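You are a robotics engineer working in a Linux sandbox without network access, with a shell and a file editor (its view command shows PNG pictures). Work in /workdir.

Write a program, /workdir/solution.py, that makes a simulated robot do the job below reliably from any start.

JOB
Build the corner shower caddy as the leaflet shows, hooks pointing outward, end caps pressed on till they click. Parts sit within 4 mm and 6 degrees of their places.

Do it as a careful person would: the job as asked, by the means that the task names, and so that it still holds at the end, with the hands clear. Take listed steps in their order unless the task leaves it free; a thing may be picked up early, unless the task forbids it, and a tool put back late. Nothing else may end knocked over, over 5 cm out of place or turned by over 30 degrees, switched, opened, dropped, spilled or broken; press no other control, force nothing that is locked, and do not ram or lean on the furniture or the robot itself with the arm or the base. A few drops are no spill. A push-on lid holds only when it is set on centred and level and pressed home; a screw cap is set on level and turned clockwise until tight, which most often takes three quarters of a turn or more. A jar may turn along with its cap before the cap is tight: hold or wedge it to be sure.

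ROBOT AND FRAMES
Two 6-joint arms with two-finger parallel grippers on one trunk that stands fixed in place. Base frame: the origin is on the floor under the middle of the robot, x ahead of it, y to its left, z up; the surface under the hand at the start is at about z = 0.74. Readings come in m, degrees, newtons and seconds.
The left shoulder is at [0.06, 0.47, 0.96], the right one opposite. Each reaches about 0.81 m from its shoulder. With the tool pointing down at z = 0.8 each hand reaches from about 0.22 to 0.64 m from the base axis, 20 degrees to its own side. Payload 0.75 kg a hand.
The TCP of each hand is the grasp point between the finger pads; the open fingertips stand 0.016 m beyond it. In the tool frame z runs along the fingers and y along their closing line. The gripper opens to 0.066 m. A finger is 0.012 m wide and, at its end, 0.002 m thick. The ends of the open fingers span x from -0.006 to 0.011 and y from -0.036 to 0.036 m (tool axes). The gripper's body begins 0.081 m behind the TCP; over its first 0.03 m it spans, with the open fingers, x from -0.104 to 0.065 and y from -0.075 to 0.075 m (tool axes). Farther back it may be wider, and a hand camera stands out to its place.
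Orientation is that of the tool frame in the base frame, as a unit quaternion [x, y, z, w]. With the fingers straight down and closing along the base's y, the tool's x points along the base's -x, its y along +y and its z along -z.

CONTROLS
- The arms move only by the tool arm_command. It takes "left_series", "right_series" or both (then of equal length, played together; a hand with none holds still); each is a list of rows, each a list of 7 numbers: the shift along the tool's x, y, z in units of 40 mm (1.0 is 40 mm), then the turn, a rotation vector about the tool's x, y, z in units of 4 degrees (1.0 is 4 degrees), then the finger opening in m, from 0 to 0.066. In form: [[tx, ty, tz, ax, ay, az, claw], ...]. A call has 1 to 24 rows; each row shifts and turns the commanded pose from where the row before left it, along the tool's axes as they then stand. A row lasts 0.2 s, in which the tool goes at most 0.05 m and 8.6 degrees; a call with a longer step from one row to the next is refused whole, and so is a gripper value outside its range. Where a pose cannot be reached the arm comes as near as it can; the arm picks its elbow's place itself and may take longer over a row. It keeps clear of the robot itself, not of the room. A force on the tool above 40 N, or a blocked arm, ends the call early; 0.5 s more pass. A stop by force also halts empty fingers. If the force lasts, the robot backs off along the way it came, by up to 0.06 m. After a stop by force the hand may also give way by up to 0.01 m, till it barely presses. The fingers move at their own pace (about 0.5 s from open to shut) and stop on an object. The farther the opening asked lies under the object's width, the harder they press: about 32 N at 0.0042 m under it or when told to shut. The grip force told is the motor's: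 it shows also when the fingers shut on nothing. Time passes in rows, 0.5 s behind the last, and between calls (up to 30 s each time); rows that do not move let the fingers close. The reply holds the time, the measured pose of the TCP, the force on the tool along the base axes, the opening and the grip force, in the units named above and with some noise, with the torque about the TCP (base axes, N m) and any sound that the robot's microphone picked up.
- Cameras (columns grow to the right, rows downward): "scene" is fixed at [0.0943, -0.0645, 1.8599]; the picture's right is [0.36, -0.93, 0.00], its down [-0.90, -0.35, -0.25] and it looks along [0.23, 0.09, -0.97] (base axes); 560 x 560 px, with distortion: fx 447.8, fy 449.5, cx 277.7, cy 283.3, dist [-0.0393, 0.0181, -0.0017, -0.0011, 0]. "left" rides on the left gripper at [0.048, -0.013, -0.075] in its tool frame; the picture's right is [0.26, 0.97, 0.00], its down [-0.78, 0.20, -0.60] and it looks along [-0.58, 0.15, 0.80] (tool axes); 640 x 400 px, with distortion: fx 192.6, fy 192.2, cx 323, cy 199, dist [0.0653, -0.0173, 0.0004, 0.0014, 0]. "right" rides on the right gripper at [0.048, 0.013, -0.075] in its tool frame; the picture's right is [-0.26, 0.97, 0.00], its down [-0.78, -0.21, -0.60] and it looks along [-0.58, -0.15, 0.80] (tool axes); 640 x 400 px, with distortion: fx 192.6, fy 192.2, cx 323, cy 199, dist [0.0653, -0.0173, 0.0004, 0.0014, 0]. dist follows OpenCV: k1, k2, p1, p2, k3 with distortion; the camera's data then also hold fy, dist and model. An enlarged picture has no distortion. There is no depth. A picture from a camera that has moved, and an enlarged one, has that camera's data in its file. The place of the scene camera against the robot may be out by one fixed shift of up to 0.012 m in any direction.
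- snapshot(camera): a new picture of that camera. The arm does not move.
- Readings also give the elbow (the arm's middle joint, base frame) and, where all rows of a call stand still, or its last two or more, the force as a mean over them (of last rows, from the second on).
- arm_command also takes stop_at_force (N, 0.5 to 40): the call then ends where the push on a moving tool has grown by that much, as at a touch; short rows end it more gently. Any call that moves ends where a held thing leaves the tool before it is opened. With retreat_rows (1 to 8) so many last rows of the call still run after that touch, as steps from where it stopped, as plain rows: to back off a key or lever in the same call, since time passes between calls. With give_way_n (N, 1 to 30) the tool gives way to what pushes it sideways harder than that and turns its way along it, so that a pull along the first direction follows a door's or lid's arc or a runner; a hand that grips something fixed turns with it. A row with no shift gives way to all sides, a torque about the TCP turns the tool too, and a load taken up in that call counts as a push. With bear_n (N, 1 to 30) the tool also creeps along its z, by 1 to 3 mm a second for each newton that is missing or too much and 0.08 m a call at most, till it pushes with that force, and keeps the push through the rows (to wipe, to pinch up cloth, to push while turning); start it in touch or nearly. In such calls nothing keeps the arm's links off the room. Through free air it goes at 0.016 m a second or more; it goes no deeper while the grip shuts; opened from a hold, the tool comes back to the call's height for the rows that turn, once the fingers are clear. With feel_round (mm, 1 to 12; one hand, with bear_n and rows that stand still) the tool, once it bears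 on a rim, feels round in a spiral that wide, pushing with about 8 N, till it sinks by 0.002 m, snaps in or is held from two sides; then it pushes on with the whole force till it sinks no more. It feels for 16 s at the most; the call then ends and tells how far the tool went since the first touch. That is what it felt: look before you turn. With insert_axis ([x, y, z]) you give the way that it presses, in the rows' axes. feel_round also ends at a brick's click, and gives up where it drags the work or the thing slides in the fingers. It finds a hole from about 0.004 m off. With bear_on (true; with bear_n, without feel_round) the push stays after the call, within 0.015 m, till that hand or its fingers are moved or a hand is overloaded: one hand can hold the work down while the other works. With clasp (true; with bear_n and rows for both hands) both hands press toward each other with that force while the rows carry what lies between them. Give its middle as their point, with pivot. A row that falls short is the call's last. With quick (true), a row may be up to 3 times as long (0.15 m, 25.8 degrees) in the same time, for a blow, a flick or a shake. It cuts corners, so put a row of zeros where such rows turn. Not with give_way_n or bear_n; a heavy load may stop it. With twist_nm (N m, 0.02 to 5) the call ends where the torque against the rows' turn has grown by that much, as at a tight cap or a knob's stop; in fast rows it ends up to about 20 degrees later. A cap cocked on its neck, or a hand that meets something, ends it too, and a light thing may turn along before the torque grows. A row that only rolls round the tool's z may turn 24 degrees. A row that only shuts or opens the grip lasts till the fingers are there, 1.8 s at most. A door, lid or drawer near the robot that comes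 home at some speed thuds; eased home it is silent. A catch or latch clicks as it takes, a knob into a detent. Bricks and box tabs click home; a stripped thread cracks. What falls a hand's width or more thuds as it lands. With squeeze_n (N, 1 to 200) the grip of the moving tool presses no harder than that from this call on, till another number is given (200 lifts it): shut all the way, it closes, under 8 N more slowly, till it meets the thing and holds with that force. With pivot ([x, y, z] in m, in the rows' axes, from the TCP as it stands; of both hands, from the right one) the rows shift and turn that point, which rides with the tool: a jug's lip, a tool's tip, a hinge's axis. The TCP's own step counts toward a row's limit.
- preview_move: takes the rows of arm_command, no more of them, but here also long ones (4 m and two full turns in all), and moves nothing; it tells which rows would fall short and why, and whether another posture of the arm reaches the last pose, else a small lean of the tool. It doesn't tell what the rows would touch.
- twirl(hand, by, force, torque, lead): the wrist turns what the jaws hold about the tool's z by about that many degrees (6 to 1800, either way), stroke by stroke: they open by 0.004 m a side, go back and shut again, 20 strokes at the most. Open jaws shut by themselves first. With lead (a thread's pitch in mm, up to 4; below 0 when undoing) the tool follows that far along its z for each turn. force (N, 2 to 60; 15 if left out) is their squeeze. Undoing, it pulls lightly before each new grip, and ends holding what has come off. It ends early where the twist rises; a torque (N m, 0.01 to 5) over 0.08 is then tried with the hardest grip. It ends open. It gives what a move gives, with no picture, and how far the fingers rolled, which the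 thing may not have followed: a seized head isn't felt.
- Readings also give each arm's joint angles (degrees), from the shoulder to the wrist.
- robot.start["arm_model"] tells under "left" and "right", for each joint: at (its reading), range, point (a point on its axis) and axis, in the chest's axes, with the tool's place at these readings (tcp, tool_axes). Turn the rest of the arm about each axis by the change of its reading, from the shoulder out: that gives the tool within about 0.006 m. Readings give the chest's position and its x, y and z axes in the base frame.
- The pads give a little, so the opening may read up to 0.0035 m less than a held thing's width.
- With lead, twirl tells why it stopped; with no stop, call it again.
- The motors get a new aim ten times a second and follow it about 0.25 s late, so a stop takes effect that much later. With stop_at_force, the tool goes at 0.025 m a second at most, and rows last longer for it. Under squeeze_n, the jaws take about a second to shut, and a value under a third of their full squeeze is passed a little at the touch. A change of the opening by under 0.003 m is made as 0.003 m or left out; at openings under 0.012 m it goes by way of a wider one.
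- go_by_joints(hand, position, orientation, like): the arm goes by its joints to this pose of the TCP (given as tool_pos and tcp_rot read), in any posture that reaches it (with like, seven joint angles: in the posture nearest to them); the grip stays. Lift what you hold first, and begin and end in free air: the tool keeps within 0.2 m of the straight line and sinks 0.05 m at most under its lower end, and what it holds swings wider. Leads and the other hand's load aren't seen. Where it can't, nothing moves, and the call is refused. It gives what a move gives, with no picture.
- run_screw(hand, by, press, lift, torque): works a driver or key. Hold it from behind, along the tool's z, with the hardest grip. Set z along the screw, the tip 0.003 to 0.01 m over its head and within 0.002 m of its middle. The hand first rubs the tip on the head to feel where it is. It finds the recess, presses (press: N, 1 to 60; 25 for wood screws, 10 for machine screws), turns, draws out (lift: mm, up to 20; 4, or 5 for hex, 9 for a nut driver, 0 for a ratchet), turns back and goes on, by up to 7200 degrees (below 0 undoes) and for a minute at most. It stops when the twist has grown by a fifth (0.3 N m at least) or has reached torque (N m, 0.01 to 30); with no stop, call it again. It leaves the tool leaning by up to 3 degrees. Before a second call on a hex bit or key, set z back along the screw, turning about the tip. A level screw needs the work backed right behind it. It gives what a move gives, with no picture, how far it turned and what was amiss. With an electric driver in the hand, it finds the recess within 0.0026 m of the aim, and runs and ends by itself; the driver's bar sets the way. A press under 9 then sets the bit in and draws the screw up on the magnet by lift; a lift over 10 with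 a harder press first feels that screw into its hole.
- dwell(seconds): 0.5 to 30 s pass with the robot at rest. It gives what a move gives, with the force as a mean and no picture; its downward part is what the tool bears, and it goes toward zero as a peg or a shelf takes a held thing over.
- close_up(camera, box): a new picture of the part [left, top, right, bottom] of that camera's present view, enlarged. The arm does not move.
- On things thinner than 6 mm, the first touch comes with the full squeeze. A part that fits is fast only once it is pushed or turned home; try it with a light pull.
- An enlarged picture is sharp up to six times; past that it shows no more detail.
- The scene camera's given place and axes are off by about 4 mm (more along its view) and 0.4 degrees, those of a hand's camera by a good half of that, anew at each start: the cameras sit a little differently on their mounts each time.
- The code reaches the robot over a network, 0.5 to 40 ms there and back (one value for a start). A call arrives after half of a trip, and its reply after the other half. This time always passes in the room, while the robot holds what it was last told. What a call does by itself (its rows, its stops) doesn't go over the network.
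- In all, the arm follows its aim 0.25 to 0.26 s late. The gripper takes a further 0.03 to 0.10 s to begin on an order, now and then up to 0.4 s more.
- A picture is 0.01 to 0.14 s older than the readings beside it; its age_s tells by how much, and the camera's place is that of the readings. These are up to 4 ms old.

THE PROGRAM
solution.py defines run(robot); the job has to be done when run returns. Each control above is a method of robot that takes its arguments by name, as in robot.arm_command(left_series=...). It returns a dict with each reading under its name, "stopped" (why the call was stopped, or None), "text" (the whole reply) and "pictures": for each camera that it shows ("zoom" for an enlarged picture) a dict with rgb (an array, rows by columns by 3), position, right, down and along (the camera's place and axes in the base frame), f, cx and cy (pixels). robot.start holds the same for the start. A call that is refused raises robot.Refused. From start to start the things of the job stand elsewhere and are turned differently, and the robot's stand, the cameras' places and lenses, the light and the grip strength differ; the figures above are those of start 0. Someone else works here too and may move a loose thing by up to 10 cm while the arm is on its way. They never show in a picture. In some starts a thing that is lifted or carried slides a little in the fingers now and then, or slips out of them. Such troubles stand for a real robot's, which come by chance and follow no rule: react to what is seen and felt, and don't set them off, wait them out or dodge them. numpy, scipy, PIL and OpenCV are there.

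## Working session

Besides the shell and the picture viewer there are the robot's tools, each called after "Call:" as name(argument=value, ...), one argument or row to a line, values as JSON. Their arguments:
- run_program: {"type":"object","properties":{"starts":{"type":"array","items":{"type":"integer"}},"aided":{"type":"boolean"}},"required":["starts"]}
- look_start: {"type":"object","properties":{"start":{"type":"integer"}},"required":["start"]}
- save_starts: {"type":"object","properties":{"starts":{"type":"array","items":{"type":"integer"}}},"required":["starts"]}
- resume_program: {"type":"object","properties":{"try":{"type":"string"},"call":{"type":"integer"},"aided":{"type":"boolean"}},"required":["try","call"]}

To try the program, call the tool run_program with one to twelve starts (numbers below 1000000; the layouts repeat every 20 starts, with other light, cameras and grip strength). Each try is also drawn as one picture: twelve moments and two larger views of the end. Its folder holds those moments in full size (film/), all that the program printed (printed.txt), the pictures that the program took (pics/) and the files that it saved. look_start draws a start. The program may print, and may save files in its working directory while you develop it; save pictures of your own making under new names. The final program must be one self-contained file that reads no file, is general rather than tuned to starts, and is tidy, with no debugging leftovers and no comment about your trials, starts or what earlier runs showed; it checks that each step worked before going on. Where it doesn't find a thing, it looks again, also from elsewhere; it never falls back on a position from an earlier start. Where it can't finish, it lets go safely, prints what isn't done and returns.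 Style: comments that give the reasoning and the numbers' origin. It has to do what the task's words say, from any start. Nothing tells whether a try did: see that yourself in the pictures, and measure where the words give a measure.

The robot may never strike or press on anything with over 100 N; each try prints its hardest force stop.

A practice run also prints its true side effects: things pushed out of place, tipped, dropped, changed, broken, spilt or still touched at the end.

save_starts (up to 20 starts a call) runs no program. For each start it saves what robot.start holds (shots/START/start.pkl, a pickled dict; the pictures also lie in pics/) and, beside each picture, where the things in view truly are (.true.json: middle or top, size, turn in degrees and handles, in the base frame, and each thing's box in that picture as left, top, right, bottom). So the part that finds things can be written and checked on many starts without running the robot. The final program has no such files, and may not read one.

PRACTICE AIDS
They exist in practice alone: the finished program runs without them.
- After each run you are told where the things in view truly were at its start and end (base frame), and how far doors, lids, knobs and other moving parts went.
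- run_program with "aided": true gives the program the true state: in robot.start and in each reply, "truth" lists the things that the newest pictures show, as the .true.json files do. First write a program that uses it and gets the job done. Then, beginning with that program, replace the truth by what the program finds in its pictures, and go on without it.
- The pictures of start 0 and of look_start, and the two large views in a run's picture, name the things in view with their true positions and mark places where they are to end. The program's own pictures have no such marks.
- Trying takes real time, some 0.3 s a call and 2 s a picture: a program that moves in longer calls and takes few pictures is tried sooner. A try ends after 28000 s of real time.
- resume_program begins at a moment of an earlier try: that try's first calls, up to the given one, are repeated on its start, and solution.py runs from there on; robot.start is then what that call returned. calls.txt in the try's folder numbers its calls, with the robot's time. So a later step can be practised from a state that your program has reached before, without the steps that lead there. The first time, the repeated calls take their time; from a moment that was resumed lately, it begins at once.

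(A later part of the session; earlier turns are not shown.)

```bash
cd /workdir && cat runs/020_start0/log.txt | sed 's/array//g; s/  */ /g' | cut -c1-170 | grep -v match | head -150
```

```text
 0 1 travel left [0.45 0.35 1.02] room 25.0 via 1.05 1.04 [-17. -5. 106. 0. 57. -0.]
 2 3 guesses hook shelf [(0.58, 264, ([0.49, 0.28])), (0.5, 108, ([0.47, 0.26])), (0.5, 24, ([0.49, 0.3 ]))]
 2 4 try hook shelf 0.66 0.53 [0.48 0.28] -93
 2 4 try hook shelf 0.38 0.5 [0.48 0.27] 169
 2 4 guesses soap shelf [(0.45, 36, ([0.69, 0.12])), (0.41, 144, ([0.69, 0.13]))]
 2 5 try soap shelf 0.29 0.9 [0.71 0.1 ] 24
 2 5 try soap shelf 0.28 0.78 [0.71 0.11] 135
 2 5 guesses base [(0.81, 264, ([ 0.51, -0.01])), (0.68, 48, ([ 0.49, -0. ])), (0.67, 120, ([ 0.49, -0. ]))]
 2 6 try base 0.85 0.87 [ 0.5 -0.01] -90
 2 6 guesses soap pan [(0.52, 132, ([0.53, 0.28])), (0.52, 132, ([0.48, 0.34])), (0.52, 36, ([0.53, 0.26]))]
 2 7 try soap pan 0.45 1.0 [0.52 0.27] 39
 3 8 CONFIRM soap pan 0.37
 3 8 try soap pan 0.44 1.0 [0.49 0.33] 127
 4 8 CONFIRM soap pan 0.39
 4 8 guesses drip pan [(0.52, 0, ([0.54, 0.68])), (0.42, 156, ([0.61, 0.68])), (0.32, 132, ([0.49, 0.07]))]
 4 9 try drip pan 0.46 0.97 [0.49 0.06] 132
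 5 10 CONFIRM drip pan 0.41
 5 10 try drip pan 0.37 0.78 [0.54 0.69] -2
 5 10 guesses brush pot []
 5 10 guesses soap []
 5 10 guesses drain grid [(0.63, 96, ([0.65, 0.14])), (0.57, 0, ([0.65, 0.16])), (0.46, 156, ([0.55, 0.7 ]))]
 5 11 try drain grid 0.3 1.0 [0.65 0.15] 92
 5 11 try drain grid 0.27 1.0 [0.66 0.15] -5
 5 11 guesses board []
 5 11 guesses rack []
 5 11 travel right [ 0.45 -0.35 1.02] room 25.0 via 0.97 1.04 [ 17. -5. 106. -0. 57. 0.]
 7 13 guesses hook shelf []
 7 14 guesses soap shelf [(0.43, 276, ([ 0.5 , -0.33])), (0.4, 60, ([ 0.49, -0.31])), (0.4, 120, ([ 0.48, -0.36]))]
 7 14 try soap shelf 0.81 0.47 [ 0.48 -0.33] -93
 7 14 guesses base [(0.71, 264, ([0.52, 0. ])), (0.64, 48, ([0.5 , 0.01])), (0.59, 144, ([ 0.5 , -0.02]))]
 7 14 try base 0.84 0.91 [ 0.52 -0. ] -93
 7 14 guesses soap pan []
 7 14 guesses drip pan [(0.48, 48, ([ 0.5 , -0.08])), (0.38, 72, ([ 0.57, -0.02])), (0.38, 108, ([ 0.47, -0.08]))]
 7 15 try drip pan 0.64 0.68 [ 0.55 -0.7 ] -4
 7 15 try drip pan 0.46 0.98 [ 0.5 -0.09] 34
 8 16 CONFIRM drip pan 0.38
 8 16 guesses brush pot []
 8 16 guesses soap []
 8 16 guesses drain grid [(0.64, 12, ([ 0.7 , -0.21])), (0.6, 36, ([ 0.49, -0.38])), (0.6, 108, ([ 0.69, -0.2 ]))]
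 8 17 try drain grid 0.31 1.0 [ 0.49 -0.36] 80
 8 17 try drain grid 0.25 1.0 [ 0.47 -0.32] 85
 8 17 guesses board []
 8 17 guesses rack []
 8 17 travel left [0.41 0.12 1. ] room 25.0 via 1.04 1.02 [-44. 7. 98. 0. 41. -0.]
 10 19 guesses hook shelf [(0.22, 264, ([ 0.53, -0.03]))]
 10 19 try hook shelf 0.47 1.0 [ 0.52 -0.03] -95
 11 20 CONFIRM hook shelf 0.38
 11 21 guesses soap shelf [(0.45, 48, ([0.71, 0.11])), (0.4, 168, ([0.73, 0.08])), (0.39, 60, ([0.71, 0.01]))]
 11 22 try soap shelf 0.38 0.98 [0.71 0.01] 46
 11 22 try soap shelf 0.36 1.0 [0.69 0.11] 50
 11 22 guesses base [(0.72, 264, ([ 0.53, -0.03])), (0.7, 120, ([ 0.49, -0.01])), (0.69, 60, ([ 0.49, -0.03]))]
 11 23 try base 0.57 1.0 [ 0.52 -0.03] -93
 12 25 CONFIRM base 0.46
 12 25 try base 0.46 0.93 [ 0.49 -0.03] 160
 12 25 guesses soap pan [(0.42, 36, ([0.55, 0.26])), (0.35, 96, ([0.56, 0.26])), (0.28, 156, ([0.57, 0.27]))]
 12 25 try soap pan 0.82 0.45 [0.56 0.27] 36
 12 25 guesses drip pan [(0.48, 60, ([0.47, 0.05])), (0.47, 132, ([0.5 , 0.05])), (0.44, 36, ([ 0.56, -0.06]))]
 12 25 try drip pan 0.68 1.0 [ 0.47 -0. ] 83
 13 26 CONFIRM drip pan 0.68
 13 26 guesses brush pot [(0.63, 0, ([ 0.28, -0.2 ]))]
 13 26 try brush pot 0.48 1.0 [ 0.28 -0.2 ] 0
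 14 27 CONFIRM brush pot 0.3
 14 27 guesses soap []
 14 27 guesses drain grid [(0.65, 0, ([0.69, 0.14])), (0.63, 84, ([0.67, 0.12])), (0.61, 48, ([ 0.38, -0.22]))]
 14 28 try drain grid 0.33 1.0 [ 0.38 -0.22] 47
 14 28 try drain grid 0.28 1.0 [0.68 0.14] 0
 14 28 guesses board []
 14 28 guesses rack []
 14 28 travel left [0.34 0.33 1.03] room 25.0 via 1.03 1.05 [-25. -17. 117. -2. 63. -3.]
 15 29 travel right [ 0.41 -0.12 1. ] room 25.0 via 1.04 1.02 [44. 7. 98. -0. 41. 0.]
 17 31 guesses hook shelf []
 17 31 guesses soap shelf [(0.52, 0, ([ 0.69, -0.07])), (0.49, 156, ([ 0.67, -0.1 ])), (0.47, 216, ([ 0.69, -0.1 ]))]
 17 32 try soap shelf 0.3 0.89 [ 0.7 -0.1] -137
 17 32 try soap shelf 0.29 0.87 [ 0.72 -0.1 ] -71
 17 32 guesses base [(0.5, 264, ([ 0.5, -0. ])), (0.38, 60, ([0.47, 0.01])), (0.37, 120, ([0.47, 0.02]))]
 17 34 try base 0.6 0.95 [ 0.51 -0. ] -95
 17 34 try base 0.38 0.83 [0.47 0.04] -13
 17 34 guesses soap pan []
 17 34 guesses brush pot []
 17 34 guesses soap []
 17 34 guesses drain grid [(0.55, 168, ([ 0.62, -0.23])), (0.55, 24, ([0.63, 0.04])), (0.53, 96, ([0.63, 0.05]))]
 17 35 try drain grid 0.22 1.0 [ 0.62 -0.08] 87
 17 35 try drain grid 0.21 0.92 [0.64 0.04] 41
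 17 35 guesses board []
 17 35 guesses rack []
 17 35 travel right [ 0.34 -0.33 1.03] room 25.0 via 1.01 1.05 [ 27. -20. 116. -2. 66. -9.]
 18 37 travel left [0.31 0.2 1.03] room 25.0 via 1.05 1.05 [-43. -9. 109. -2. 60. -2.]
 20 39 guesses hook shelf [(0.69, 36, ([0.47, 0.28])), (0.67, 264, ([0.49, 0.26])), (0.67, 108, ([0.47, 0.29]))]
 20 40 try hook shelf 0.65 1.0 [0.49 0.27] -97
 21 41 CONFIRM hook shelf 0.68
 21 41 guesses soap shelf []
 21 41 guesses base [(0.33, 276, ([ 0.46, -0.07])), (0.32, 0, ([ 0.39, -0.08])), (0.31, 120, ([ 0.43, -0.09]))]
 21 42 try base 0.75 0.76 [ 0.48 -0.03] -96
 21 42 guesses soap pan [(0.84, 12, ([ 0.26, -0.03])), (0.69, 132, ([ 0.26, -0.03])), (0.62, 72, ([ 0.25, -0.02]))]
 21 42 try soap pan 0.66 1.0 [ 0.26 -0.02] 1
 22 43 CONFIRM soap pan 0.88
 22 43 guesses brush pot []
 22 43 guesses soap []
 22 43 guesses drain grid [(0.56, 12, ([ 0.31, -0.13])), (0.46, 108, ([ 0.3 , -0.12]))]
 22 43 try drain grid 0.73 1.0 [ 0.31 -0.12] 6
 23 44 CONFIRM drain grid 0.43
 23 44 try drain grid 0.43 1.0 [ 0.32 -0.12] 104
 24 45 CONFIRM drain grid 0.19
 24 46 guesses board []
 24 46 guesses rack []
 24 46 travel right [ 0.31 -0.2 1.03] room 25.0 via 1.05 1.05 [ 48. -12. 109. -2. 62. -4.]
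 26 48 guesses soap shelf [(0.52, 276, ([ 0.49, -0.32])), (0.52, 120, ([ 0.45, -0.33])), (0.49, 180, ([ 0.49, -0.32]))]
 26 48 try soap shelf 0.87 0.69 [ 0.48 -0.33] -93
 26 48 guesses base [(0.3, 132, ([ 0.45, -0.33])), (0.3, 300, ([ 0.49, -0.3 ])), (0.29, 276, ([ 0.5 , -0.02]))]
 26 49 try base 0.7 0.65 [ 0.5 -0.01] -91
 26 49 try base 0.42 0.67 [ 0.44 -0.29] -3
 26 49 guesses brush pot []
 26 49 guesses soap []
 26 50 guesses drain grid [(0.56, 36, ([ 0.49, -0.37])), (0.52, 132, ([ 0.47, -0.36])), (0.51, 168, ([ 0.44, -0.26]))]
 26 50 try drain grid 0.84 1.0 [ 0.34 -0.1 ] 17
 27 51 CONFIRM drain grid 0.84
 27 51 guesses board []
 27 51 guesses rack []
 27 52 travel left [0.35 0.45 1.04] room 25.0 via 1.05 1.06 [ -4. -17. 114. 1. 72. 1.]
 29 54 guesses soap shelf [(0.25, 48, ([0.32, 0.66])), (0.23, 312, ([0.35, 0.66])), (0.22, 192, ([0.33, 0.65]))]
 29 55 try soap shelf 0.07 0.9 [0.31 0.65] 69
 29 55 try soap shelf 0.07 0.99 [0.5 0.67] 179
 29 55 guesses base []
 29 55 guesses brush pot []
 29 55 guesses soap []
 29 55 guesses board []
 29 55 guesses rack []
 29 55 travel right [ 0.35 -0.45 1.04] room 25.0 via 1.05 1.06 [ 4. -18. 113. -1. 77. 2.]
 31 58 guesses soap shelf [(0.69, 276, ([ 0.48, -0.34])), (0.6, 60, ([ 0.45, -0.33])), (0.57, 120, ([ 0.45, -0.35]))]
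 31 58 try soap shelf 0.83 1.0 [ 0.47 -0.33] -92
 32 59 CONFIRM soap shelf 0.81
 32 59 guesses base [(0.22, 0, ([ 0.36, -0.67])), (0.21, 0, ([ 0.47, -0.67]))]
 32 59 try base 0.16 0.96 [ 0.46 -0.64] 2
 32 59 try base 0.13 0.99 [ 0.35 -0.65] 6
 32 59 guesses brush pot [(0.28, 0, ([ 0.34, -0.26]))]
 32 59 try brush pot 0.81 0.44 [ 0.32 -0.28] -7
 32 59 guesses soap []
 32 59 guesses board []
 32 60 guesses rack []
 32 60 travel right [ 0.4 -0.11 1. ] room 25.0 via 1.06 1.02 [46. 7. 98. -1. 42. 2.]
 34 62 guesses base [(0.49, 276, ([ 0.51, -0.01])), (0.39, 48, ([ 0.48, -0.02])), (0.38, 132, ([0.48, 0.02]))]
 34 63 try base 0.61 0.97 [ 0.5 -0.01] -89
 35 64 CONFIRM base 0.76
 35 64 guesses brush pot []
 35 64 guesses soap []
 35 65 guesses board []
 35 65 guesses rack []
 35 65 travel right [ 0.3 -0.29 1.04] room 25.0 via 1.02 1.06 [ 37. -18. 113. -1. 76. 2.]
 37 67 guesses brush pot [(0.53, 0, ([ 0.33, -0.27])), (0.31, 0, ([ 0.3 , -0.36]))]
 37 67 try brush pot 0.6 1.0 [ 0.33 -0.28] 9
```

View /workdir/start0/pics/000_scene.png

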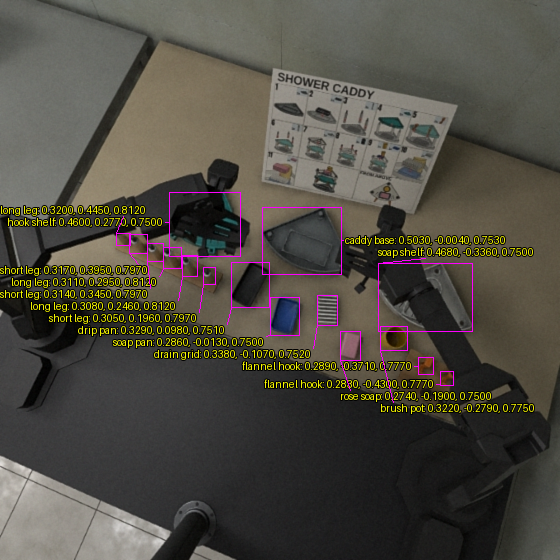

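```bash
cd /workdir && ls runs/020_start0/v | head -70 | tr '\n' ' '; cat mont.py; python3 mont.py /tmp/m.jpg 3 0.8 runs/020_start0/v/0002*survey* runs/020_start0/v/0005*survey* runs/020_start0/v/0012a* runs/020_start0/v/0013a* runs/020_start0/v/0014*  runs/020_start0/v/0021a* runs/020_start0/v/0023a* runs/020_start0/v/0024*survey* runs/020_start0/v/0035*survey* 2>&1 | tail -1
```

```text
0003a_find.jpg 0004a_find.jpg 0005a_find.jpg 0005a_survey.jpg 0008a_find.jpg 0008a_survey.jpg 0011a_find.jpg 0012a_find.jpg 0013a_find.jpg 0014a_find.jpg 0014a_survey.jpg 0017a_survey.jpg 0021a_find.jpg 0022a_find.jpg 0023a_find.jpg 0024a_find.jpg 0024a_survey.jpg 0027a_find.jpg 0027a_survey.jpg 0029a_survey.jpg 0032a_find.jpg 0032a_survey.jpg 0035a_find.jpg 0035a_survey.jpg 0038a_find.jpg 0039a_find.jpg 0039a_survey.jpg 0041a_survey.jpg 0043a_survey.jpg 0045a_survey.jpg 0048a_survey.jpg 0050a_survey.jpg 0052a_survey.jpg 0055a_find.jpg 0055a_survey.jpg 0057a_survey.jpg 0059a_survey.jpg 0062a_survey.jpg 0064a_survey.jpg 0067a_find.jpg 0067a_survey.jpg 0070_step.pkl 0070a_legs.jpg 0073_look.pkl 0073a_pick_soap.jpg 0079_look.pkl 0079a_hover_soap.jpg 0086_step.pkl 0088_look.pkl 0088a_pick_drain_grid.jpg 0097_look.pkl 0097a_hover_drain_grid.jpg 0104_step.pkl 0106_look.pkl 0106a_pick_soap_pan.jpg 0112_look.pkl 0112a_hover_soap_pan.jpg 0119_mishap.pkl 0119_step.pkl 0121_mishap.pkl 0121_step.pkl 0122_mishap.pkl 0122_step.pkl 0123_mishap.pkl 0123_step.pkl import sys
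from PIL import Image, ImageDraw
def mont(files,out,cols=3,scale=1.0,label=True):
    ims=[Image.open(f).convert('RGB') for f in files]
    ims=[i.resize((int(i.width*scale),int(i.height*scale)),Image.LANCZOS) for i in ims]
    w=max(i.width for i in ims);h=max(i.height for i in ims)
    rows=(len(ims)+cols-1)//cols
    W=Image.new('RGB',(w*cols,h*rows))
    d=ImageDraw.Draw(W)
    for k,i in enumerate(ims):
        W.paste(i,(w*(k%cols),h*(k//cols)))
        if label: d.text((w*(k%cols)+3,h*(k//cols)+3),files[k].split('/')[-1],fill=(255,255,0))
    W.save(out)
if __name__=='__main__':
    mont(sys.argv[4:],sys.argv[1],int(sys.argv[2]),float(sys.argv[3]))
FileNotFoundError: [Errno 2] No such file or directory: 'runs/020_start0/v/0002*survey*'
```

```bash
cd /workdir/runs/020_start0/v && python3 ../../../mont.py /tmp/m.jpg 3 0.8 0005a_survey.jpg 0012a* 0013a* 0014a_find.jpg 0014a_survey.jpg 0021a* 0023a* 0024a_survey.jpg 0035a_find.jpg 0035a_survey.jpg 0039a_survey.jpg 0067a_survey.jpg; cd /workdir;  ./lg.sh 020_start0 35 80
```

```text
 35 64 CONFIRM base 0.76
 38 67 CONFIRM brush pot 0.82
 39 69 CONFIRM soap 0.62
 55 90 CONFIRM rack 0.68
 67 103 CONFIRM board 0.82
 70 108 legs [ 0.62 -0.49 -0.54 0.37 0.59 -0.53]
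 70 108 truth hook shelf [-2.75 2.26 0.08] yaw 0.67 tilt 0.36 0
 70 108 truth soap shelf [2.13 2.72 0.02] yaw 0.76 tilt 0.18 0
 70 108 truth base [-1.42 2.43 -0. ] yaw 0.34 tilt 0.13 0
 70 108 truth soap pan [-9.58 -0.92 0.28] yaw -0.01 tilt 0.1 0
 70 108 truth drip pan [ 140.16 -106.24 -0.48] yaw -83.83 tilt 0.64 0
 70 108 truth brush pot [2.6 2.75 0.07] yaw -0.0 tilt 0.07 0
 70 108 truth soap [0.24 1.99 0.04] yaw 0.81 tilt 0.01 0
 70 108 truth drain grid [0.11 1.78 0.57] yaw 0.64 tilt 0.2 0
 70 108 truth hook [ 2.54 1.21 -0.14] yaw 0.08 tilt 2.11 2
 70 108 truth hook [ 3.59 1.69 -0.14] yaw -0.1 tilt 2.15 2
 70 108 truth long leg [-4.52 0.84 0.09] yaw -0.0 tilt 0.16 0
 70 108 truth long leg [-6.45 1.26 -0.16] yaw 0.0 tilt 0.29 0
 70 108 truth long leg [-3.86 -0.22 0.16] yaw 0.0 tilt 0.18 0
 70 108 truth short leg [-5.15 0.97 -0.01] yaw -0.0 tilt 0.12 0
 70 108 truth short leg [-5.84 1.14 -0.08] yaw -0.0 tilt 0.21 0
 70 108 truth short leg [-3.21 -0.28 0.23] yaw 0.0 tilt 0.11 0
 70 108 site [390. 0. 740.] 0.39
 70 108 ASIDE soap
 70 109 choose soap 8.56 ('right', (0, 0, 0, 0))
 70 109 spot [ 0.26 -0.18 0.74] 0.0
 73 112 look pick soap [0.95] rest [0.85]
 73 112 truth soap [1.55 2.77 0.03] yaw 0.69 tilt 0.03 0
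 76 114 at grasp [-0.58 0.46 -0.86]
 77 115 width 38.8 40 [-0.68 0.36 -1.27] 32.1
 79 116 look hover soap [0.85] rest [0.]
 79 116 truth soap [ 1.33 2.87 -0.72] yaw 0.64 tilt 0.23 0
 79 116 hover [ 1.14 15.28 0.23 0.36] grip [-0.79 0.26 -0.25 -0.29 -0.1 -0.07] width 38.8
```

View /tmp/m.jpg

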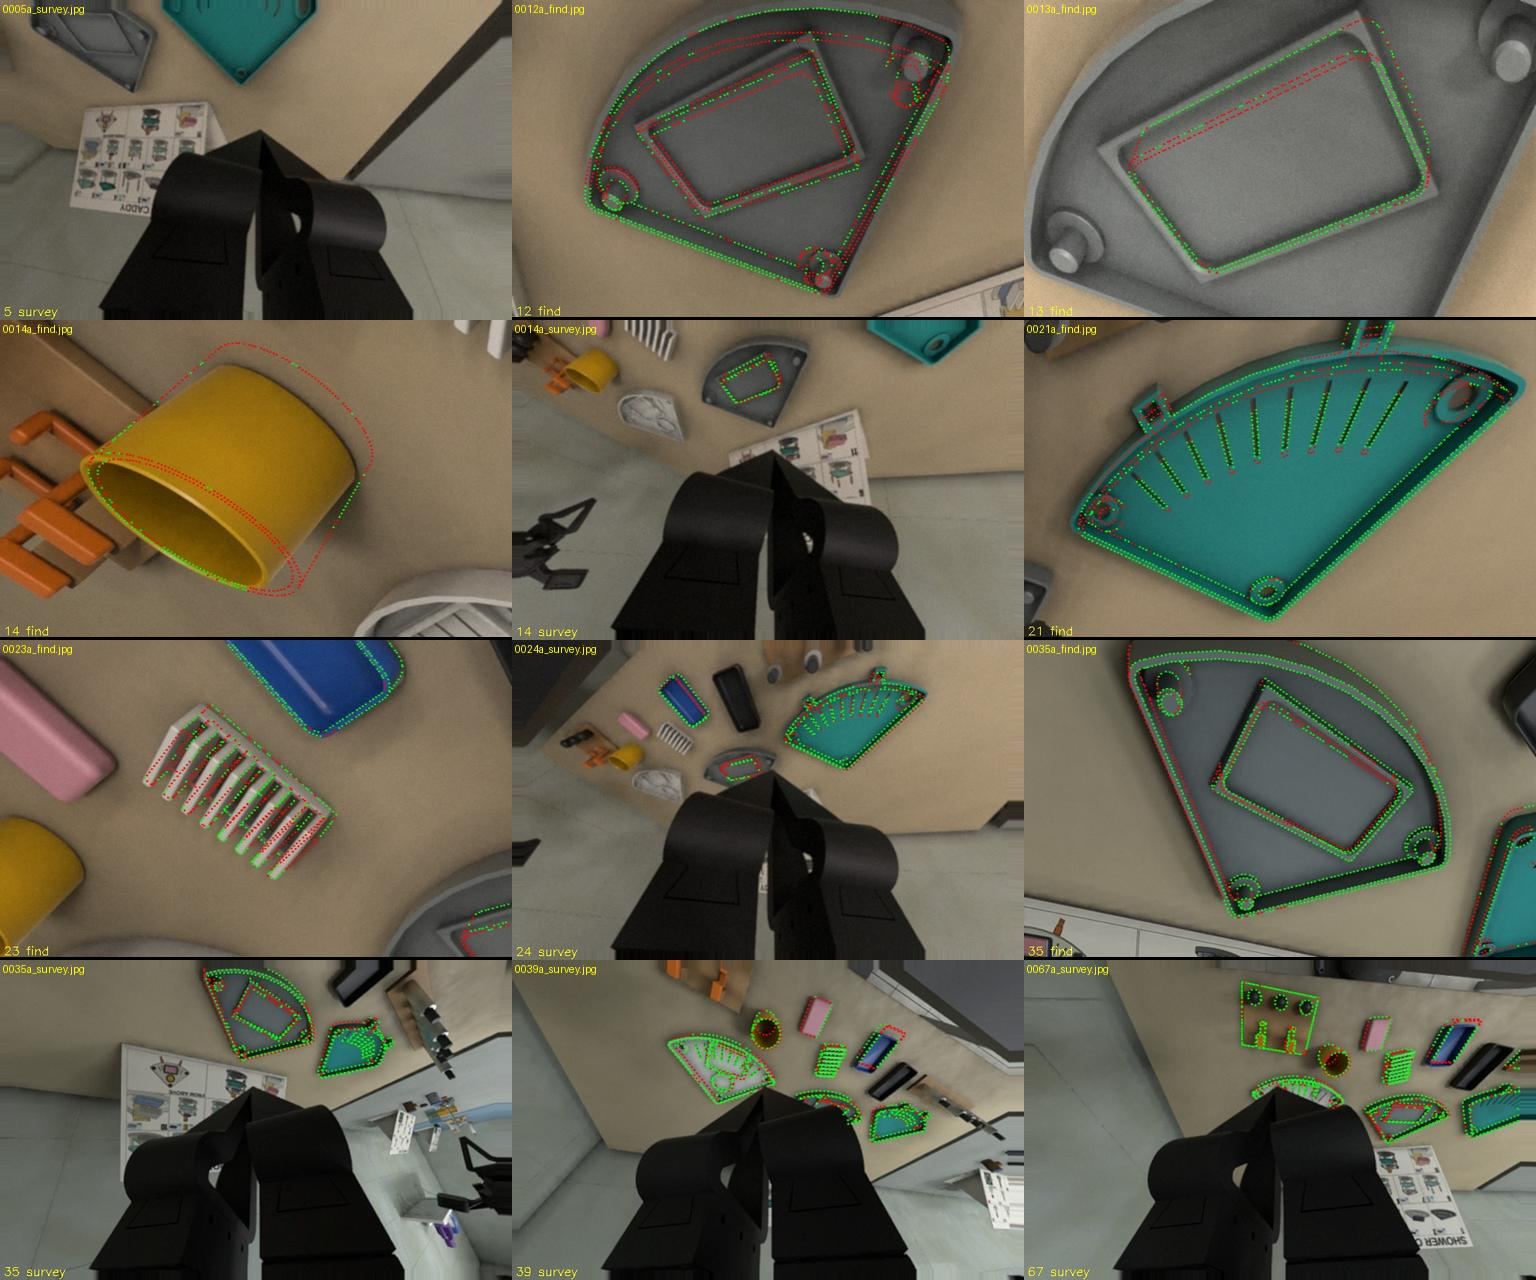

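```bash
cd /workdir && cat > /tmp/a.py <<'E'
exec(open('/workdir/dev/why.py').read())
for run in ['020_start0','020_start1','020_start2','020_start4']:
  for f in (sorted(glob.glob(f'/workdir/runs/{run}/v/*step.pkl'))[k] for k in (0,-1)):
    b,_=m.dev.unsnap(f,None)
    for a in b.arms:
        s=b.estimate.state[a.hand.slot];sd=np.sqrt(np.diag(b.estimate.cov))[a.hand.slot]
        print(f[-26:-9],a.side[0],'j',s[:6]/DEG,'sh',s[6:9]/MM,'seat',s[9:15]/spread(1,1,1,1),'cam',b.estimate.state[a.camera.slot]/spread(1,1,1,1))
E
OMP_NUM_THREADS=1 python3 /tmp/a.py
```

```text
020_start0/v/0070 l j [ 0.   -0.48 -0.23 -1.63  2.51 -2.3 ] sh [ 2.05 -0.44  0.22] seat [ 0.07 -0.43  0.23 -0.93  0.19 -0.01] cam [ 0.71 -1.77 -2.69  0.09  0.16  0.  ]
020_start0/v/0070 r j [-0.15  0.06  0.06  1.7  -0.04 -2.25] sh [ 4.4  -0.64 -0.61] seat [ 0.26  0.01  0.25  0.29 -0.41 -0.01] cam [ 1.83  1.06 -3.91  0.1   0.1  -0.03]
020_start0/v/0123 l j [-0.02 -0.49 -0.22 -1.63  2.51 -2.3 ] sh [ 2.21 -0.07  0.21] seat [ 0.07 -0.42  0.23 -0.93  0.18 -0.01] cam [ 0.71 -1.77 -2.69  0.09  0.16  0.  ]
020_start0/v/0123 r j [-0.12 -0.05  0.1   1.86 -0.24 -2.29] sh [ 4.36 -1.14 -0.52] seat [ 0.28 -0.19  0.22  0.42 -0.12 -0.01] cam [ 1.85  1.09 -3.91  0.13  0.07 -0.05]
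020_start1/v/0038 l j [-0.61  0.02 -0.06  0.12 -2.71 -0.24] sh [-0.58 -1.74 -0.26] seat [-0.06  0.01  0.18 -0.14 -0.11 -0.  ] cam [ 2.18  2.   -2.47  0.1   0.1  -0.19]
020_start1/v/0038 r j [ 0.81  0.1   0.1  -3.61 -0.76  0.24] sh [ 1.09 -0.16 -0.65] seat [ 0.04  0.01  0.19  0.02 -0.13  0.  ] cam [ 1.81  2.44  3.35 -0.08  0.09  0.09]
020_start1/v/0153 l j [-0.55  0.05 -0.11  0.13 -2.75 -0.19] sh [-0.68 -1.65 -0.3 ] seat [-0.06  0.07  0.16 -0.12 -0.15 -0.  ] cam [ 2.19  2.   -2.47  0.1   0.1  -0.19]
020_start1/v/0153 r j [ 0.77  0.15 -0.02 -3.53 -0.46  0.15] sh [ 0.87  0.01 -0.81] seat [-0.23 -0.01  0.34  0.08 -0.32  0.  ] cam [ 1.83  2.41  3.36 -0.11  0.07  0.09]
020_start2/v/0036 l j [-0.49  0.2  -0.03  1.87 -0.08  2.08] sh [ 7.79 -2.83  0.12] seat [ 0.02 -0.18  0.04 -0.11 -0.23  0.01] cam [-1.44  1.46 -0.86  0.17 -0.05 -0.03]
020_start2/v/0036 r j [ 0.4   0.    0.05 -1.1  -1.62 -0.2 ] sh [ 2.69 -0.05 -0.39] seat [-0.01 -0.03  0.1  -0.13 -0.09 -0.  ] cam [-0.83  0.84  0.35  0.12  0.07  0.1 ]
020_start2/v/0109 l j [-0.43  0.21 -0.01  1.82 -0.07  2.1 ] sh [ 7.59 -2.8   0.23] seat [-0.06 -0.15  0.04 -0.14 -0.25  0.01] cam [-1.44  1.46 -0.86  0.16 -0.05 -0.03]
020_start2/v/0109 r j [ 0.42 -0.01 -0.02 -1.08 -1.39 -0.2 ] sh [ 3.36  0.   -0.45] seat [-0.2   0.05  0.14 -0.08 -0.23 -0.  ] cam [-0.82  0.82  0.35  0.1   0.07  0.1 ]
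020_start4/v/0034 l j [-0.85  0.06 -0.06  2.47  1.18  2.04] sh [ 9.58 -3.49 -0.21] seat [-0.08 -0.11  0.22 -0.03  0.04  0.01] cam [ 0.09 -1.5   0.1   0.15 -0.06 -0.2 ]
020_start4/v/0034 r j [ 0.92  0.05  0.13 -3.16 -1.47 -4.48] sh [ 0.43 -0.04 -0.64] seat [ 0.01  0.15  0.14  0.27 -0.18 -0.03] cam [-1.54  2.69  0.46  0.07 -0.04 -0.11]
020_start4/v/0105 l j [-0.81  0.07 -0.09  2.38  1.25  2.11] sh [ 9.71 -3.31 -0.37] seat [-0.14 -0.08  0.27 -0.02 -0.02  0.01] cam [ 0.09 -1.51  0.1   0.14 -0.06 -0.2 ]
020_start4/v/0105 r j [ 0.77  0.09  0.12 -2.84 -1.28 -4.83] sh [ 0.57 -0.3  -0.5 ] seat [-0.24  0.15  0.18  0.49 -0.31 -0.03] cam [-1.51  2.66  0.47  0.03 -0.07 -0.11]
```

```bash
cd /workdir && for d in runs/020_* runs/011_*; do echo $d $(stat -c %y $d/source.py 2>/dev/null| cut -c12-19) $(stat -c %y $d/log.txt | cut -c12-19); done; nproc; ./lg.sh 020_start1 38 125 | head -90
```

```text
runs/020_start0 09:27:24 09:30:15
runs/020_start1 09:27:23 09:30:20
runs/020_start2 09:27:23 09:29:32
runs/020_start4 09:27:24 09:29:28
runs/011_start0 08:40:41 08:41:44
runs/011_start1 08:40:41 08:41:50
runs/011_start2 08:40:40 08:41:45
runs/011_start3 08:40:31 08:41:41
runs/011_start4 08:40:41 08:41:49
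runs/011_start6 08:40:32 08:41:38
runs/011_start7 08:40:31 08:41:42
runs/011_start8 08:40:31 08:41:48
2
 38 61 legs [ 0.64 -0.44 -0.39 0.54 0.6 -0.46]
 38 61 truth hook shelf [ 7.3 -6.36 -0. ] yaw -0.15 tilt 0.05 0
 38 61 truth soap shelf [ 2.08 -7.11 -0.09] yaw -0.85 tilt 0.12 0
 38 61 truth base [ 4.64 -6.59 0.23] yaw -0.55 tilt 0.1 0
 38 61 truth soap pan [ 5.77 -3.83 -0.04] yaw -0.54 tilt 0.05 0
 38 61 truth drip pan [ 5.22 -5.67 -0.06] yaw -0.74 tilt 0.08 0
 38 61 truth brush pot [ 2.06 -5.69 -0.15] yaw -0.0 tilt 0.04 0
 38 61 truth soap [ 2.37 -4.89 0.22] yaw -0.33 tilt 0.06 0
 38 61 truth drain grid [ 4.11 -4.11 0.53] yaw -0.04 tilt 0.11 0
 38 61 truth hook [ 3.96 -4.33 -0.12] yaw -0.83 tilt 2.3 2
 38 61 truth hook [ 3.43 -4.61 -0.11] yaw -0.96 tilt 2.31 2
 38 61 truth long leg [ 8.02 -4.42 -0.07] yaw -0.0 tilt 0.49 0
 38 61 truth long leg [ 6.9 -5.14 0.12] yaw 0.0 tilt 0.35 0
 38 61 truth long leg [ 7.44 -4.63 0.07] yaw -0.0 tilt 0.41 0
 38 61 truth short leg [ 6.9 -4.18 0.02] yaw -0.0 tilt 0.34 0
 38 61 truth short leg [ 7.28 -4.81 -0.02] yaw 0.0 tilt 0.47 0
 38 61 truth short leg [ 6.23 -5.65 0.16] yaw -0.0 tilt 0.38 0
 38 61 site [421.59 -30. 740. ] 0.46
 38 61 ASIDE soap
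 38 62 choose soap 7.41 ('right', (0, 0, 0, 10))
 38 62 spot [ 0.39 -0.27 0.74] -30.0
 41 65 look pick soap [0.93] rest [0.87]
 41 65 truth soap [ 1.48 -4.39 0.3 ] yaw -0.38 tilt 0.11 0
 44 66 at grasp [-0.57 -0.93 0.46]
 45 67 width 38.8 40 [ 0.34 -0.4 0.5 ] 31.3
 46 68 TEXT ['stopped in row 6 (right hand): the held thing left the tool; the commanded pose is now the measured one']
 46 68 MISHAP the right arm was stopped: stopped in row 6 (right hand): the held thing left the tool; the commanded pose is now the measured one
 52 73 CONFIRM soap 0.59
 52 73 ASIDE soap
 52 74 choose soap 7.58 ('right', (0, 0, 0, 10))
 52 74 spot [ 0.39 -0.27 0.74] -30.0
 54 76 look pick soap [0.89] rest [0.]
 54 76 truth soap [ 3.6 -4.8 0.13] yaw -0.53 tilt 0.02 0
 58 78 at grasp [-0.76 0.01 0.38]
 59 79 width 38.8 40 [0.19 0.21 0.54] 30.8
 61 81 look hover soap [0.91] rest [0.82]
 61 81 truth soap [ 2.87 -3.55 0.59] yaw -0.12 tilt 0.73 0
 61 81 hover [ 1.14 16.59 0.73 0.12] grip [ 0.08 0.07 0.42 -0.97 -0.27 0.17] width 38.8
 64 84 lower 1 [ 0.43 -0.63 0.63] [0.9, 0.8, 4.2]
 65 84 lower -2 [ 1.06 -0.15 0.24] [1.7, 0.5, 8.2]
 68 86 ASIDE drain grid
 68 86 choose drain grid 4.32 ('right', (-5, 0, 0, 10))
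 68 86 spot [ 0.51 -0.21 0.74] -90.0
 70 88 look pick drain grid [0.05] rest [0.64]
 70 88 truth drain grid [10.04 59.9 0.41] yaw -3.14 tilt 0.12 0
 70 88 MISHAP the drain grid is not where it was
 81 101 CONFIRM drain grid 0.35
100 122 CONFIRM drain grid 0.77
100 122 ASIDE drain grid
100 123 choose drain grid 4.37 ('right', (-5, 0, 0, 10))
100 123 spot [ 0.48 -0.21 0.74] -90.0
102 125 look pick drain grid [0.79] rest [0.78]
102 125 truth drain grid [12.8 -3.47 0.55] yaw 0.21 tilt 0.14 0
105 127 at grasp [-1.62 -2.07 -1.42]
106 127 width 44.8 46 [-0.41 -0.7 -1. ] 31.2
109 132 look hover drain grid [0.72] rest [0.61]
109 132 truth drain grid [ 3.53 4.21 -0.71] yaw -0.18 tilt 2.39 1
109 132 hover [ 5.15 15.8 2.39 0.18] grip [-2.46 -0.18 -0.42 -0.08 -1.89 -0.11] width 44.8
112 134 lower 1 [-1.56 1.52 1.06] [2.2, 0.4, 3.0]
113 135 lower -2 [-0.7 1.66 -0.01] [-2.6, -2.2, 7.2]
116 136 ASIDE soap pan
116 137 choose soap pan 4.65 ('right', (0, 0, 0, 10))
116 137 spot [ 0.42 -0.64 0.74] 30.0
118 139 look pick soap pan [0.9] rest [0.92]
118 139 truth soap pan [ 4.68 -5.16 -0.32] yaw -0.38 tilt 0.08 0
123 142 at grasp [-0.22 -0.31 -0.85]
124 143 width 54.8 56 [-0.14 0.05 -1.56] 31.0
```

```bash
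cd /workdir && cat > /tmp/dumpfind.py <<'E'
import os,sys
os.environ['OMP_NUM_THREADS']=os.environ['OPENBLAS_NUM_THREADS']='1'
sys.path.insert(0,'/workdir/dev')
import harness,cv2;cv2.setNumThreads(1)
for run in sys.argv[1:]:
    text=open(run+'/source.py').read()
    text=text.replace("""                near = self.close_up(arm, cloud)
""","""                near = self.close_up(arm, cloud)
                self.estimate.restore(start); dev.snap(self,'find',(thing,arm,view,near,dev.truth)); self.estimate.restore(state)
""")
    m=harness.load(text);out='/workdir/data/'+run.strip('/').split('/')[-1];os.system('rm -rf '+out);m.dev.open(out);m.dev.truth=harness.truth_of(int(run.strip('/').split('start')[-1]))
    try: m.Bench(harness.Replay(run,m.dev)).survey()
    except Exception as e: print(run,repr(e))
E
(python3 /tmp/dumpfind.py runs/020_start0 runs/020_start2 & python3 /tmp/dumpfind.py runs/020_start1 runs/020_start4; wait); grep -h CONFIRM data/*/log.txt | awk '{$2="";$3="";printf "%s;",$0}'
```

```text
runs/020_start0 KeyError('right')
runs/020_start2 KeyError('zoom')
3   soap pan 0.37;4   soap pan 0.39;5   drip pan 0.41;8   drip pan 0.38;11   hook shelf 0.38;12   base 0.46;13   drip pan 0.68;14   brush pot 0.3;21   hook shelf 0.64;22   soap pan 0.83;23   drain grid 0.42;3   hook shelf 0.98;4   drip pan 0.36;5   drip pan 0.42;8   soap shelf 0.85;9   drip pan 0.34;10   drip pan 0.34;13   base 0.89;14   soap 0.29;15   soap 0.91;22   soap pan 0.89;23   drip pan 0.95;26   brush pot 0.88;29   rack 0.79;32   board 0.85;35   drain grid 0.85;3   hook shelf 0.98;4   drip pan 0.43;5   drip pan 0.27;8   soap shelf 0.86;9   drip pan 0.54;10   drip pan 0.38;13   base 0.89;14   soap 0.84;15   drain grid 0.36;22   soap pan 0.92;23   drip pan 0.95;3   hook shelf 0.97;4   drip pan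 0.25;7   soap shelf 0.84;8   base 0.75;11   soap 0.85;12   drain grid 0.48;19   soap pan 0.81;20   drip pan 0.97;21   board 0.35;24   drain grid 0.83;27   rack 0.66;30   brush pot 0.93;31   board 0.86;
```

```bash
cd /workdir && python3 - <<'E'
import re
p='dev/s3_vision.py';s=open(p).read()
a=s.index("\n    def move(self, step):");b=s.index("\n\nclass View")
s=s[:a]+s[b:]
a=s.index("    def search(self, sights");b=s.index("        for reach in reaches:")
s=s[:a]+'''    def search(self, sights, boldness, farthest):
        """Of many random states that the doubt allows, the one that puts most points on edges.
        They move the lines by up to about the farthest distance (mm). This brings a fit into reach."""
        lines = [Lines(*sight, spacing=8.0, probe=2.5) for sight in sights]
        lines = [line for line in lines if len(line.points)]
        if not lines:
            return self.state
        values, axes = np.linalg.eigh(self.cov)
        root = axes * np.sqrt(np.maximum(values, 0))
        motions = [line.motion(self) @ root for line in lines]
        # Only the few ways of moving that show most in the pictures are worth trying.
        together = np.concatenate(motions).reshape(-1, len(values))
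        effects, ways = (part[..., -6:] for part in np.linalg.eigh(2 * together.T @ together / len(together)))
        effects = np.sqrt(np.maximum(effects, 1e-6))[:, None]
        best, stray = np.zeros((6, 1)), min(boldness * effects.max(), farthest * lines[0].scale)
        for trials in (1500, 600, 300, 300):
            draws = np.repeat(best, trials // best.shape[1], 1)
            draws[:, 1:] += np.minimum(stray / effects, boldness * 0.7) * self.random.standard_normal((6, trials - 1))
            blur = 1.5 if stray < 6 else 2.5 if stray < 18 else 4.5
            scores = -0.1 * np.sum(draws ** 2, 0)
            for line, motion in zip(lines, motions):
                scores += line.score(line.pixels[:, None] + (motion @ ways @ draws).transpose(0, 2, 1), blur)
            best, stray = draws[:, np.argsort(-scores)[:6]], stray / (3 if stray > 12 else 2)
        return self.state + root @ ways @ best[:, 0]

    def fit(self, sights, reaches, guess=None):
        """Update the estimate so that the edges match, beginning at a guess of the state if there is one.
        Each round looks less far (mm) round the edges."""
        start, update = self.state, None
        self.state = start if guess is None else guess
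'''+s[b:]
s=s.replace('''    def strength(self, gradient, grain):''','''    @property
    def scale(self):
        """Pixels to the millimetre."""
        return MM * self.view.f / np.median(self.points[:, 2])

    def strength(self, gradient, grain):''')
s=s.replace("spans = [max(3.0, reach * MM * line.view.f / np.median(line.points[:, 2])) for line in lines]","spans = [max(3.0, reach * line.scale) for line in lines]")
open(p,'w').write(s)
p='dev/s5_world.py';s=open(p).read()
a=s.index("    def match(self");b=s.index("    def plan_view")
s=s[:a]+'''    def match(self, views, wanted, judged, reaches=(5, 2.5, 1.2), enough=0.8):
        """Fit the wanted things. While the judged ones agree badly, search for a better fit,
        by turns far and wide and close round the best so far."""
        sights, start = self.sights(views, wanted), self.estimate.save()
        self.estimate.fit(sights, reaches)
        most, best = self.agreement(views, judged), self.estimate.save()
        history = [most]  #D
        for boldness, farthest in ((1.2, np.inf), (2, 3), (2.2, np.inf), (2, 5), (2, 2)):
            if most > enough or (most < 0.3 and farthest < np.inf):
                continue
            self.estimate.restore(start)
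            self.estimate.state = (start if farthest == np.inf else best)[0].copy()
            guess = self.estimate.search(sights, boldness, farthest)
            self.estimate.restore(start)
            self.estimate.fit(sights, reaches, guess)
            agreement = self.agreement(views, judged)
            history.append(agreement)  #D
            if agreement > most:
                most, best = agreement, self.estimate.save()
        self.estimate.restore(best)
        # A poor fit may be a false one, so it leaves much of the doubt.
        self.estimate.cov += np.clip((0.85 - most) / 0.4, 0, 1) ** 2 * (start[1] - best[1])
        dev.note('   match', [t.name for t in judged][:2], np.array(history))  #D
        return most

'''+s[b:]
open(p,'w').write(s)
E
cat > /tmp/tfind.py <<'E'
import os;os.environ['OMP_NUM_THREADS']=os.environ['OPENBLAS_NUM_THREADS']='1'
exec(open('/workdir/dev/why.py').read())
import cv2,time;cv2.setNumThreads(1)
for run in sys.argv[1:]:
  m.dev.open('/tmp/re/'+run)
  for f in sorted(glob.glob(f'/workdir/data/{run}/v/*find.pkl')):
    b,(thing,arm,view,near,truth)=m.dev.unsnap(f,None);m.dev.truth=truth
    class R: n=int(f.split('/')[-1][:4])
    m.dev.robot=R
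    b.close_up=lambda *a,**k:near
    b.find(thing,arm,view)
    if thing.known: m.dev.compare(b,[thing])
E
(python3 /tmp/tfind.py 020_start0 020_start2 & python3 /tmp/tfind.py 020_start1 020_start4; wait); for r in 0 1 2 4; do grep -h -B1 -A1 CONFIRM /tmp/re/020_start$r/log.txt | grep -E "match|truth" | sed 's/  */ /g'| cut -c1-80; echo; done
```

```text
 3 2 match ['soap pan'] [0.43 0.33 0.33 0.39 0.34 0.34]
 3 3 match ['soap pan'] [0.32 0.34 0.33 0.31 0.3 0.34]
 4 4 match ['soap pan'] [0.42 0.34 0.36 0.27 0.37 0.4 ]
 4 5 match ['soap pan'] [0.36 0.37 0.3 0.38 0.35 0.39]
 5 6 match ['drip pan'] [0.31 0.27 0.31 0.29 0.32 0.31]
 11 10 match ['hook shelf'] [0.37 0.37 0.55 0.36 0.56 0.55]
 11 10 truth hook shelf [ 35.92 -286.89 0.02] yaw 0.4 tilt 0.02 0
 12 13 match ['base'] [0.43 0.47 0.48 0.45 0.81]
 12 13 truth base [-1.24 -4.4 0. ] yaw 0.76 tilt 0.04 0
 13 15 match ['drip pan'] [0.66 0.66 0.66 0.66 0.66 0.66]
 13 15 truth drip pan [116.21 -97.16 0.03] yaw -82.02 tilt 0.03 0
 14 15 match ['brush pot'] [0.28 0.32 0.32 0.32 0.31 0.31]
 21 19 match ['hook shelf'] [0.43 0.49 0.47 0.5 0.44 0.45]
 21 20 match ['hook shelf'] [0.48 0.51 0.47 0.48 0.5 0.5 ]
 22 21 match ['soap pan'] [0.87]
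 22 21 truth soap pan [-19.36 -2.47 -0.09] yaw -4.02 tilt 0.08 0
 23 23 match ['drain grid'] [0.28 0.43 0.38 0.38 0.43 0.44]

 3 1 match ['hook shelf'] [0.98]
 3 1 truth hook shelf [ 2.52 -1.34 0.02] yaw -0.54 tilt 0.04 0
 4 3 match ['drip pan'] [0.36 0.35 0.34 0.35 0.33 0.34]
 4 4 match ['drip pan'] [0.27 0.26 0.52 0.53 0.53]
 5 5 match ['drip pan'] [0.32 0.34 0.34 0.32 0.35 0.35]
 5 6 match ['drip pan'] [0.29 0.31 0.32 0.52 0.52 0.53]
 8 7 match ['soap shelf'] [0.85]
 8 7 truth soap shelf [-0.56 -6.97 0.06] yaw -0.34 tilt 0.16 0
 9 9 match ['drip pan'] [0.33 0.32 0.31 0.31 0.32 0.31]
 9 9 match ['drip pan'] [0.31 0.56 0.56 0.56 0.56 0.56]
 9 9 truth drip pan [166.01 -91.47 0. ] yaw 85.93 tilt 0.08 0
 10 11 match ['drip pan'] [0.29 0.29 0.27]
 10 11 match ['drip pan'] [0.25 0.34 0.31 0.34 0.29 0.33]
 13 12 match ['base'] [0.89]
 13 12 truth base [ 1.84 -7.13 0.07] yaw -0.46 tilt 0.04 0
 14 13 match ['soap'] [0.24 0.39 0.37 0.34 0.36 0.37]
 15 14 match ['soap'] [0.25 0.35 0.34 0.45 0.45 0.41]
 22 15 match ['soap pan'] [0.87]
 22 15 truth soap pan [ 4.31 -5.64 -0.1 ] yaw -0.45 tilt 0.03 0
 23 16 match ['drip pan'] [0.95]
 23 16 truth drip pan [ 4.38 -6.38 -0.06] yaw -0.83 tilt 0.08 0
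 26 17 match ['brush pot'] [0.87]
 26 17 truth brush pot [ 1.76 -5.27 -0.09] yaw -0.0 tilt 0.02 0
 29 19 match ['rack'] [0.79 0.79 0.79 0.79 0.79 0.79]
 32 20 match ['board', 'hook'] [0.86]
 35 22 match ['drain grid'] [0.85]
 35 22 truth drain grid [ 4.27 -3.5 0.5 ] yaw -0.11 tilt 0.03 0

 3 24 match ['hook shelf'] [0.98]
 3 24 truth hook shelf [ 1.76 -1.55 0.01] yaw -0.9 tilt 0.01 0
 4 25 match ['drip pan'] [0.24 0.26 0.29]
 4 26 match ['drip pan'] [0.22 0.23 0.23]
 5 27 match ['drip pan'] [0.27 0.29 0.26]
 5 27 match ['drip pan'] [0.22 0.21 0.22]
 8 28 match ['soap shelf'] [0.86]
 8 28 truth soap shelf [ 5.46 -0.07 0.03] yaw 0.07 tilt 0.02 0
 9 30 match ['drip pan'] [0.47 0.54 0.53 0.54 0.53 0.54]
 9 31 match ['drip pan'] [0.34 0.33 0.33 0.34 0.39 0.32]
 10 32 match ['drip pan'] [0.46 0.57 0.57 0.58 0.57 0.58]
 10 33 truth drip pan [ 190.87 -124.14 0.05] yaw 64.26 tilt 0.02 0
 13 33 match ['base'] [0.89]
 13 33 truth base [ 5.89 -2.86 0.16] yaw 0.07 tilt 0.02 0
 14 35 match ['soap'] [0.34 0.38 0.38 0.37 0.38 0.38]
 14 35 match ['soap'] [0.84]
 14 35 truth soap [ 6.32 -0.74 0.12] yaw -0.19 tilt 0.1 0
 15 37 match ['drain grid'] [0.36 0.4 0.39 0.4 0.39 0.39]
 22 38 match ['soap pan'] [0.92]
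 22 38 truth soap pan [ 6.67 -2.87 -0.1 ] yaw -0.57 tilt 0.05 0
 23 39 match ['drip pan'] [0.95]
 23 39 truth drip pan [ 7.63 -2.73 0.03] yaw -0.52 tilt 0.12 0

 3 22 match ['hook shelf'] [0.97]
 3 22 truth hook shelf [ 1.95 -1.7 0.01] yaw -0.85 tilt 0.03 0
 4 24 match ['drip pan'] [0.25 0.25 0.26]
 7 25 match ['soap shelf'] [0.85]
 7 25 truth soap shelf [ 2.15 -4.91 0.04] yaw 0.3 tilt 0.05 0
 8 27 match ['base'] [0.75 0.75 0.75 0.75 0.75 0.75]
 8 27 truth base [ 2.73 -4.22 0.03] yaw -0.28 tilt 0.05 0
 11 28 match ['soap'] [0.87]
 11 28 truth soap [ 2.29 -1.38 0.11] yaw -0.07 tilt 0.06 0
 12 30 match ['drain grid'] [0.48 0.47 0.47 0.78 0.78 0.78]
 12 31 truth drain grid [ 3.79 -3.73 0.26] yaw 0.05 tilt 0.06 0
 19 31 match ['soap pan'] [0.81]
 19 31 truth soap pan [ 4.36 -3.63 -0.05] yaw 0.02 tilt 0.04 0
 20 32 match ['drip pan'] [0.97]
 20 32 truth drip pan [ 5.53 -5.54 -0.12] yaw -0.43 tilt 0.07 0
 21 38 match ['board', 'hook'] [0.37 0.36 0.37 0.37 0.34 0.35]
 21 40 match ['board', 'hook'] [0.29 0.32 0.33 0.3 0.32 0.32]
 24 41 match ['drain grid'] [0.83]
 24 41 truth drain grid [ 4.83 -5.89 0.52] yaw -0.01 tilt 0.01 0
 27 43 match ['rack'] [0.66 0.66 0.66 0.66 0.66 0.66]
 30 44 match ['brush pot'] [0.94]
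 30 44 truth brush pot [ 4.88 -1.79 0.04] yaw 0.0 tilt 0.06 0
 31 46 match ['board', 'hook'] [0.86]
```

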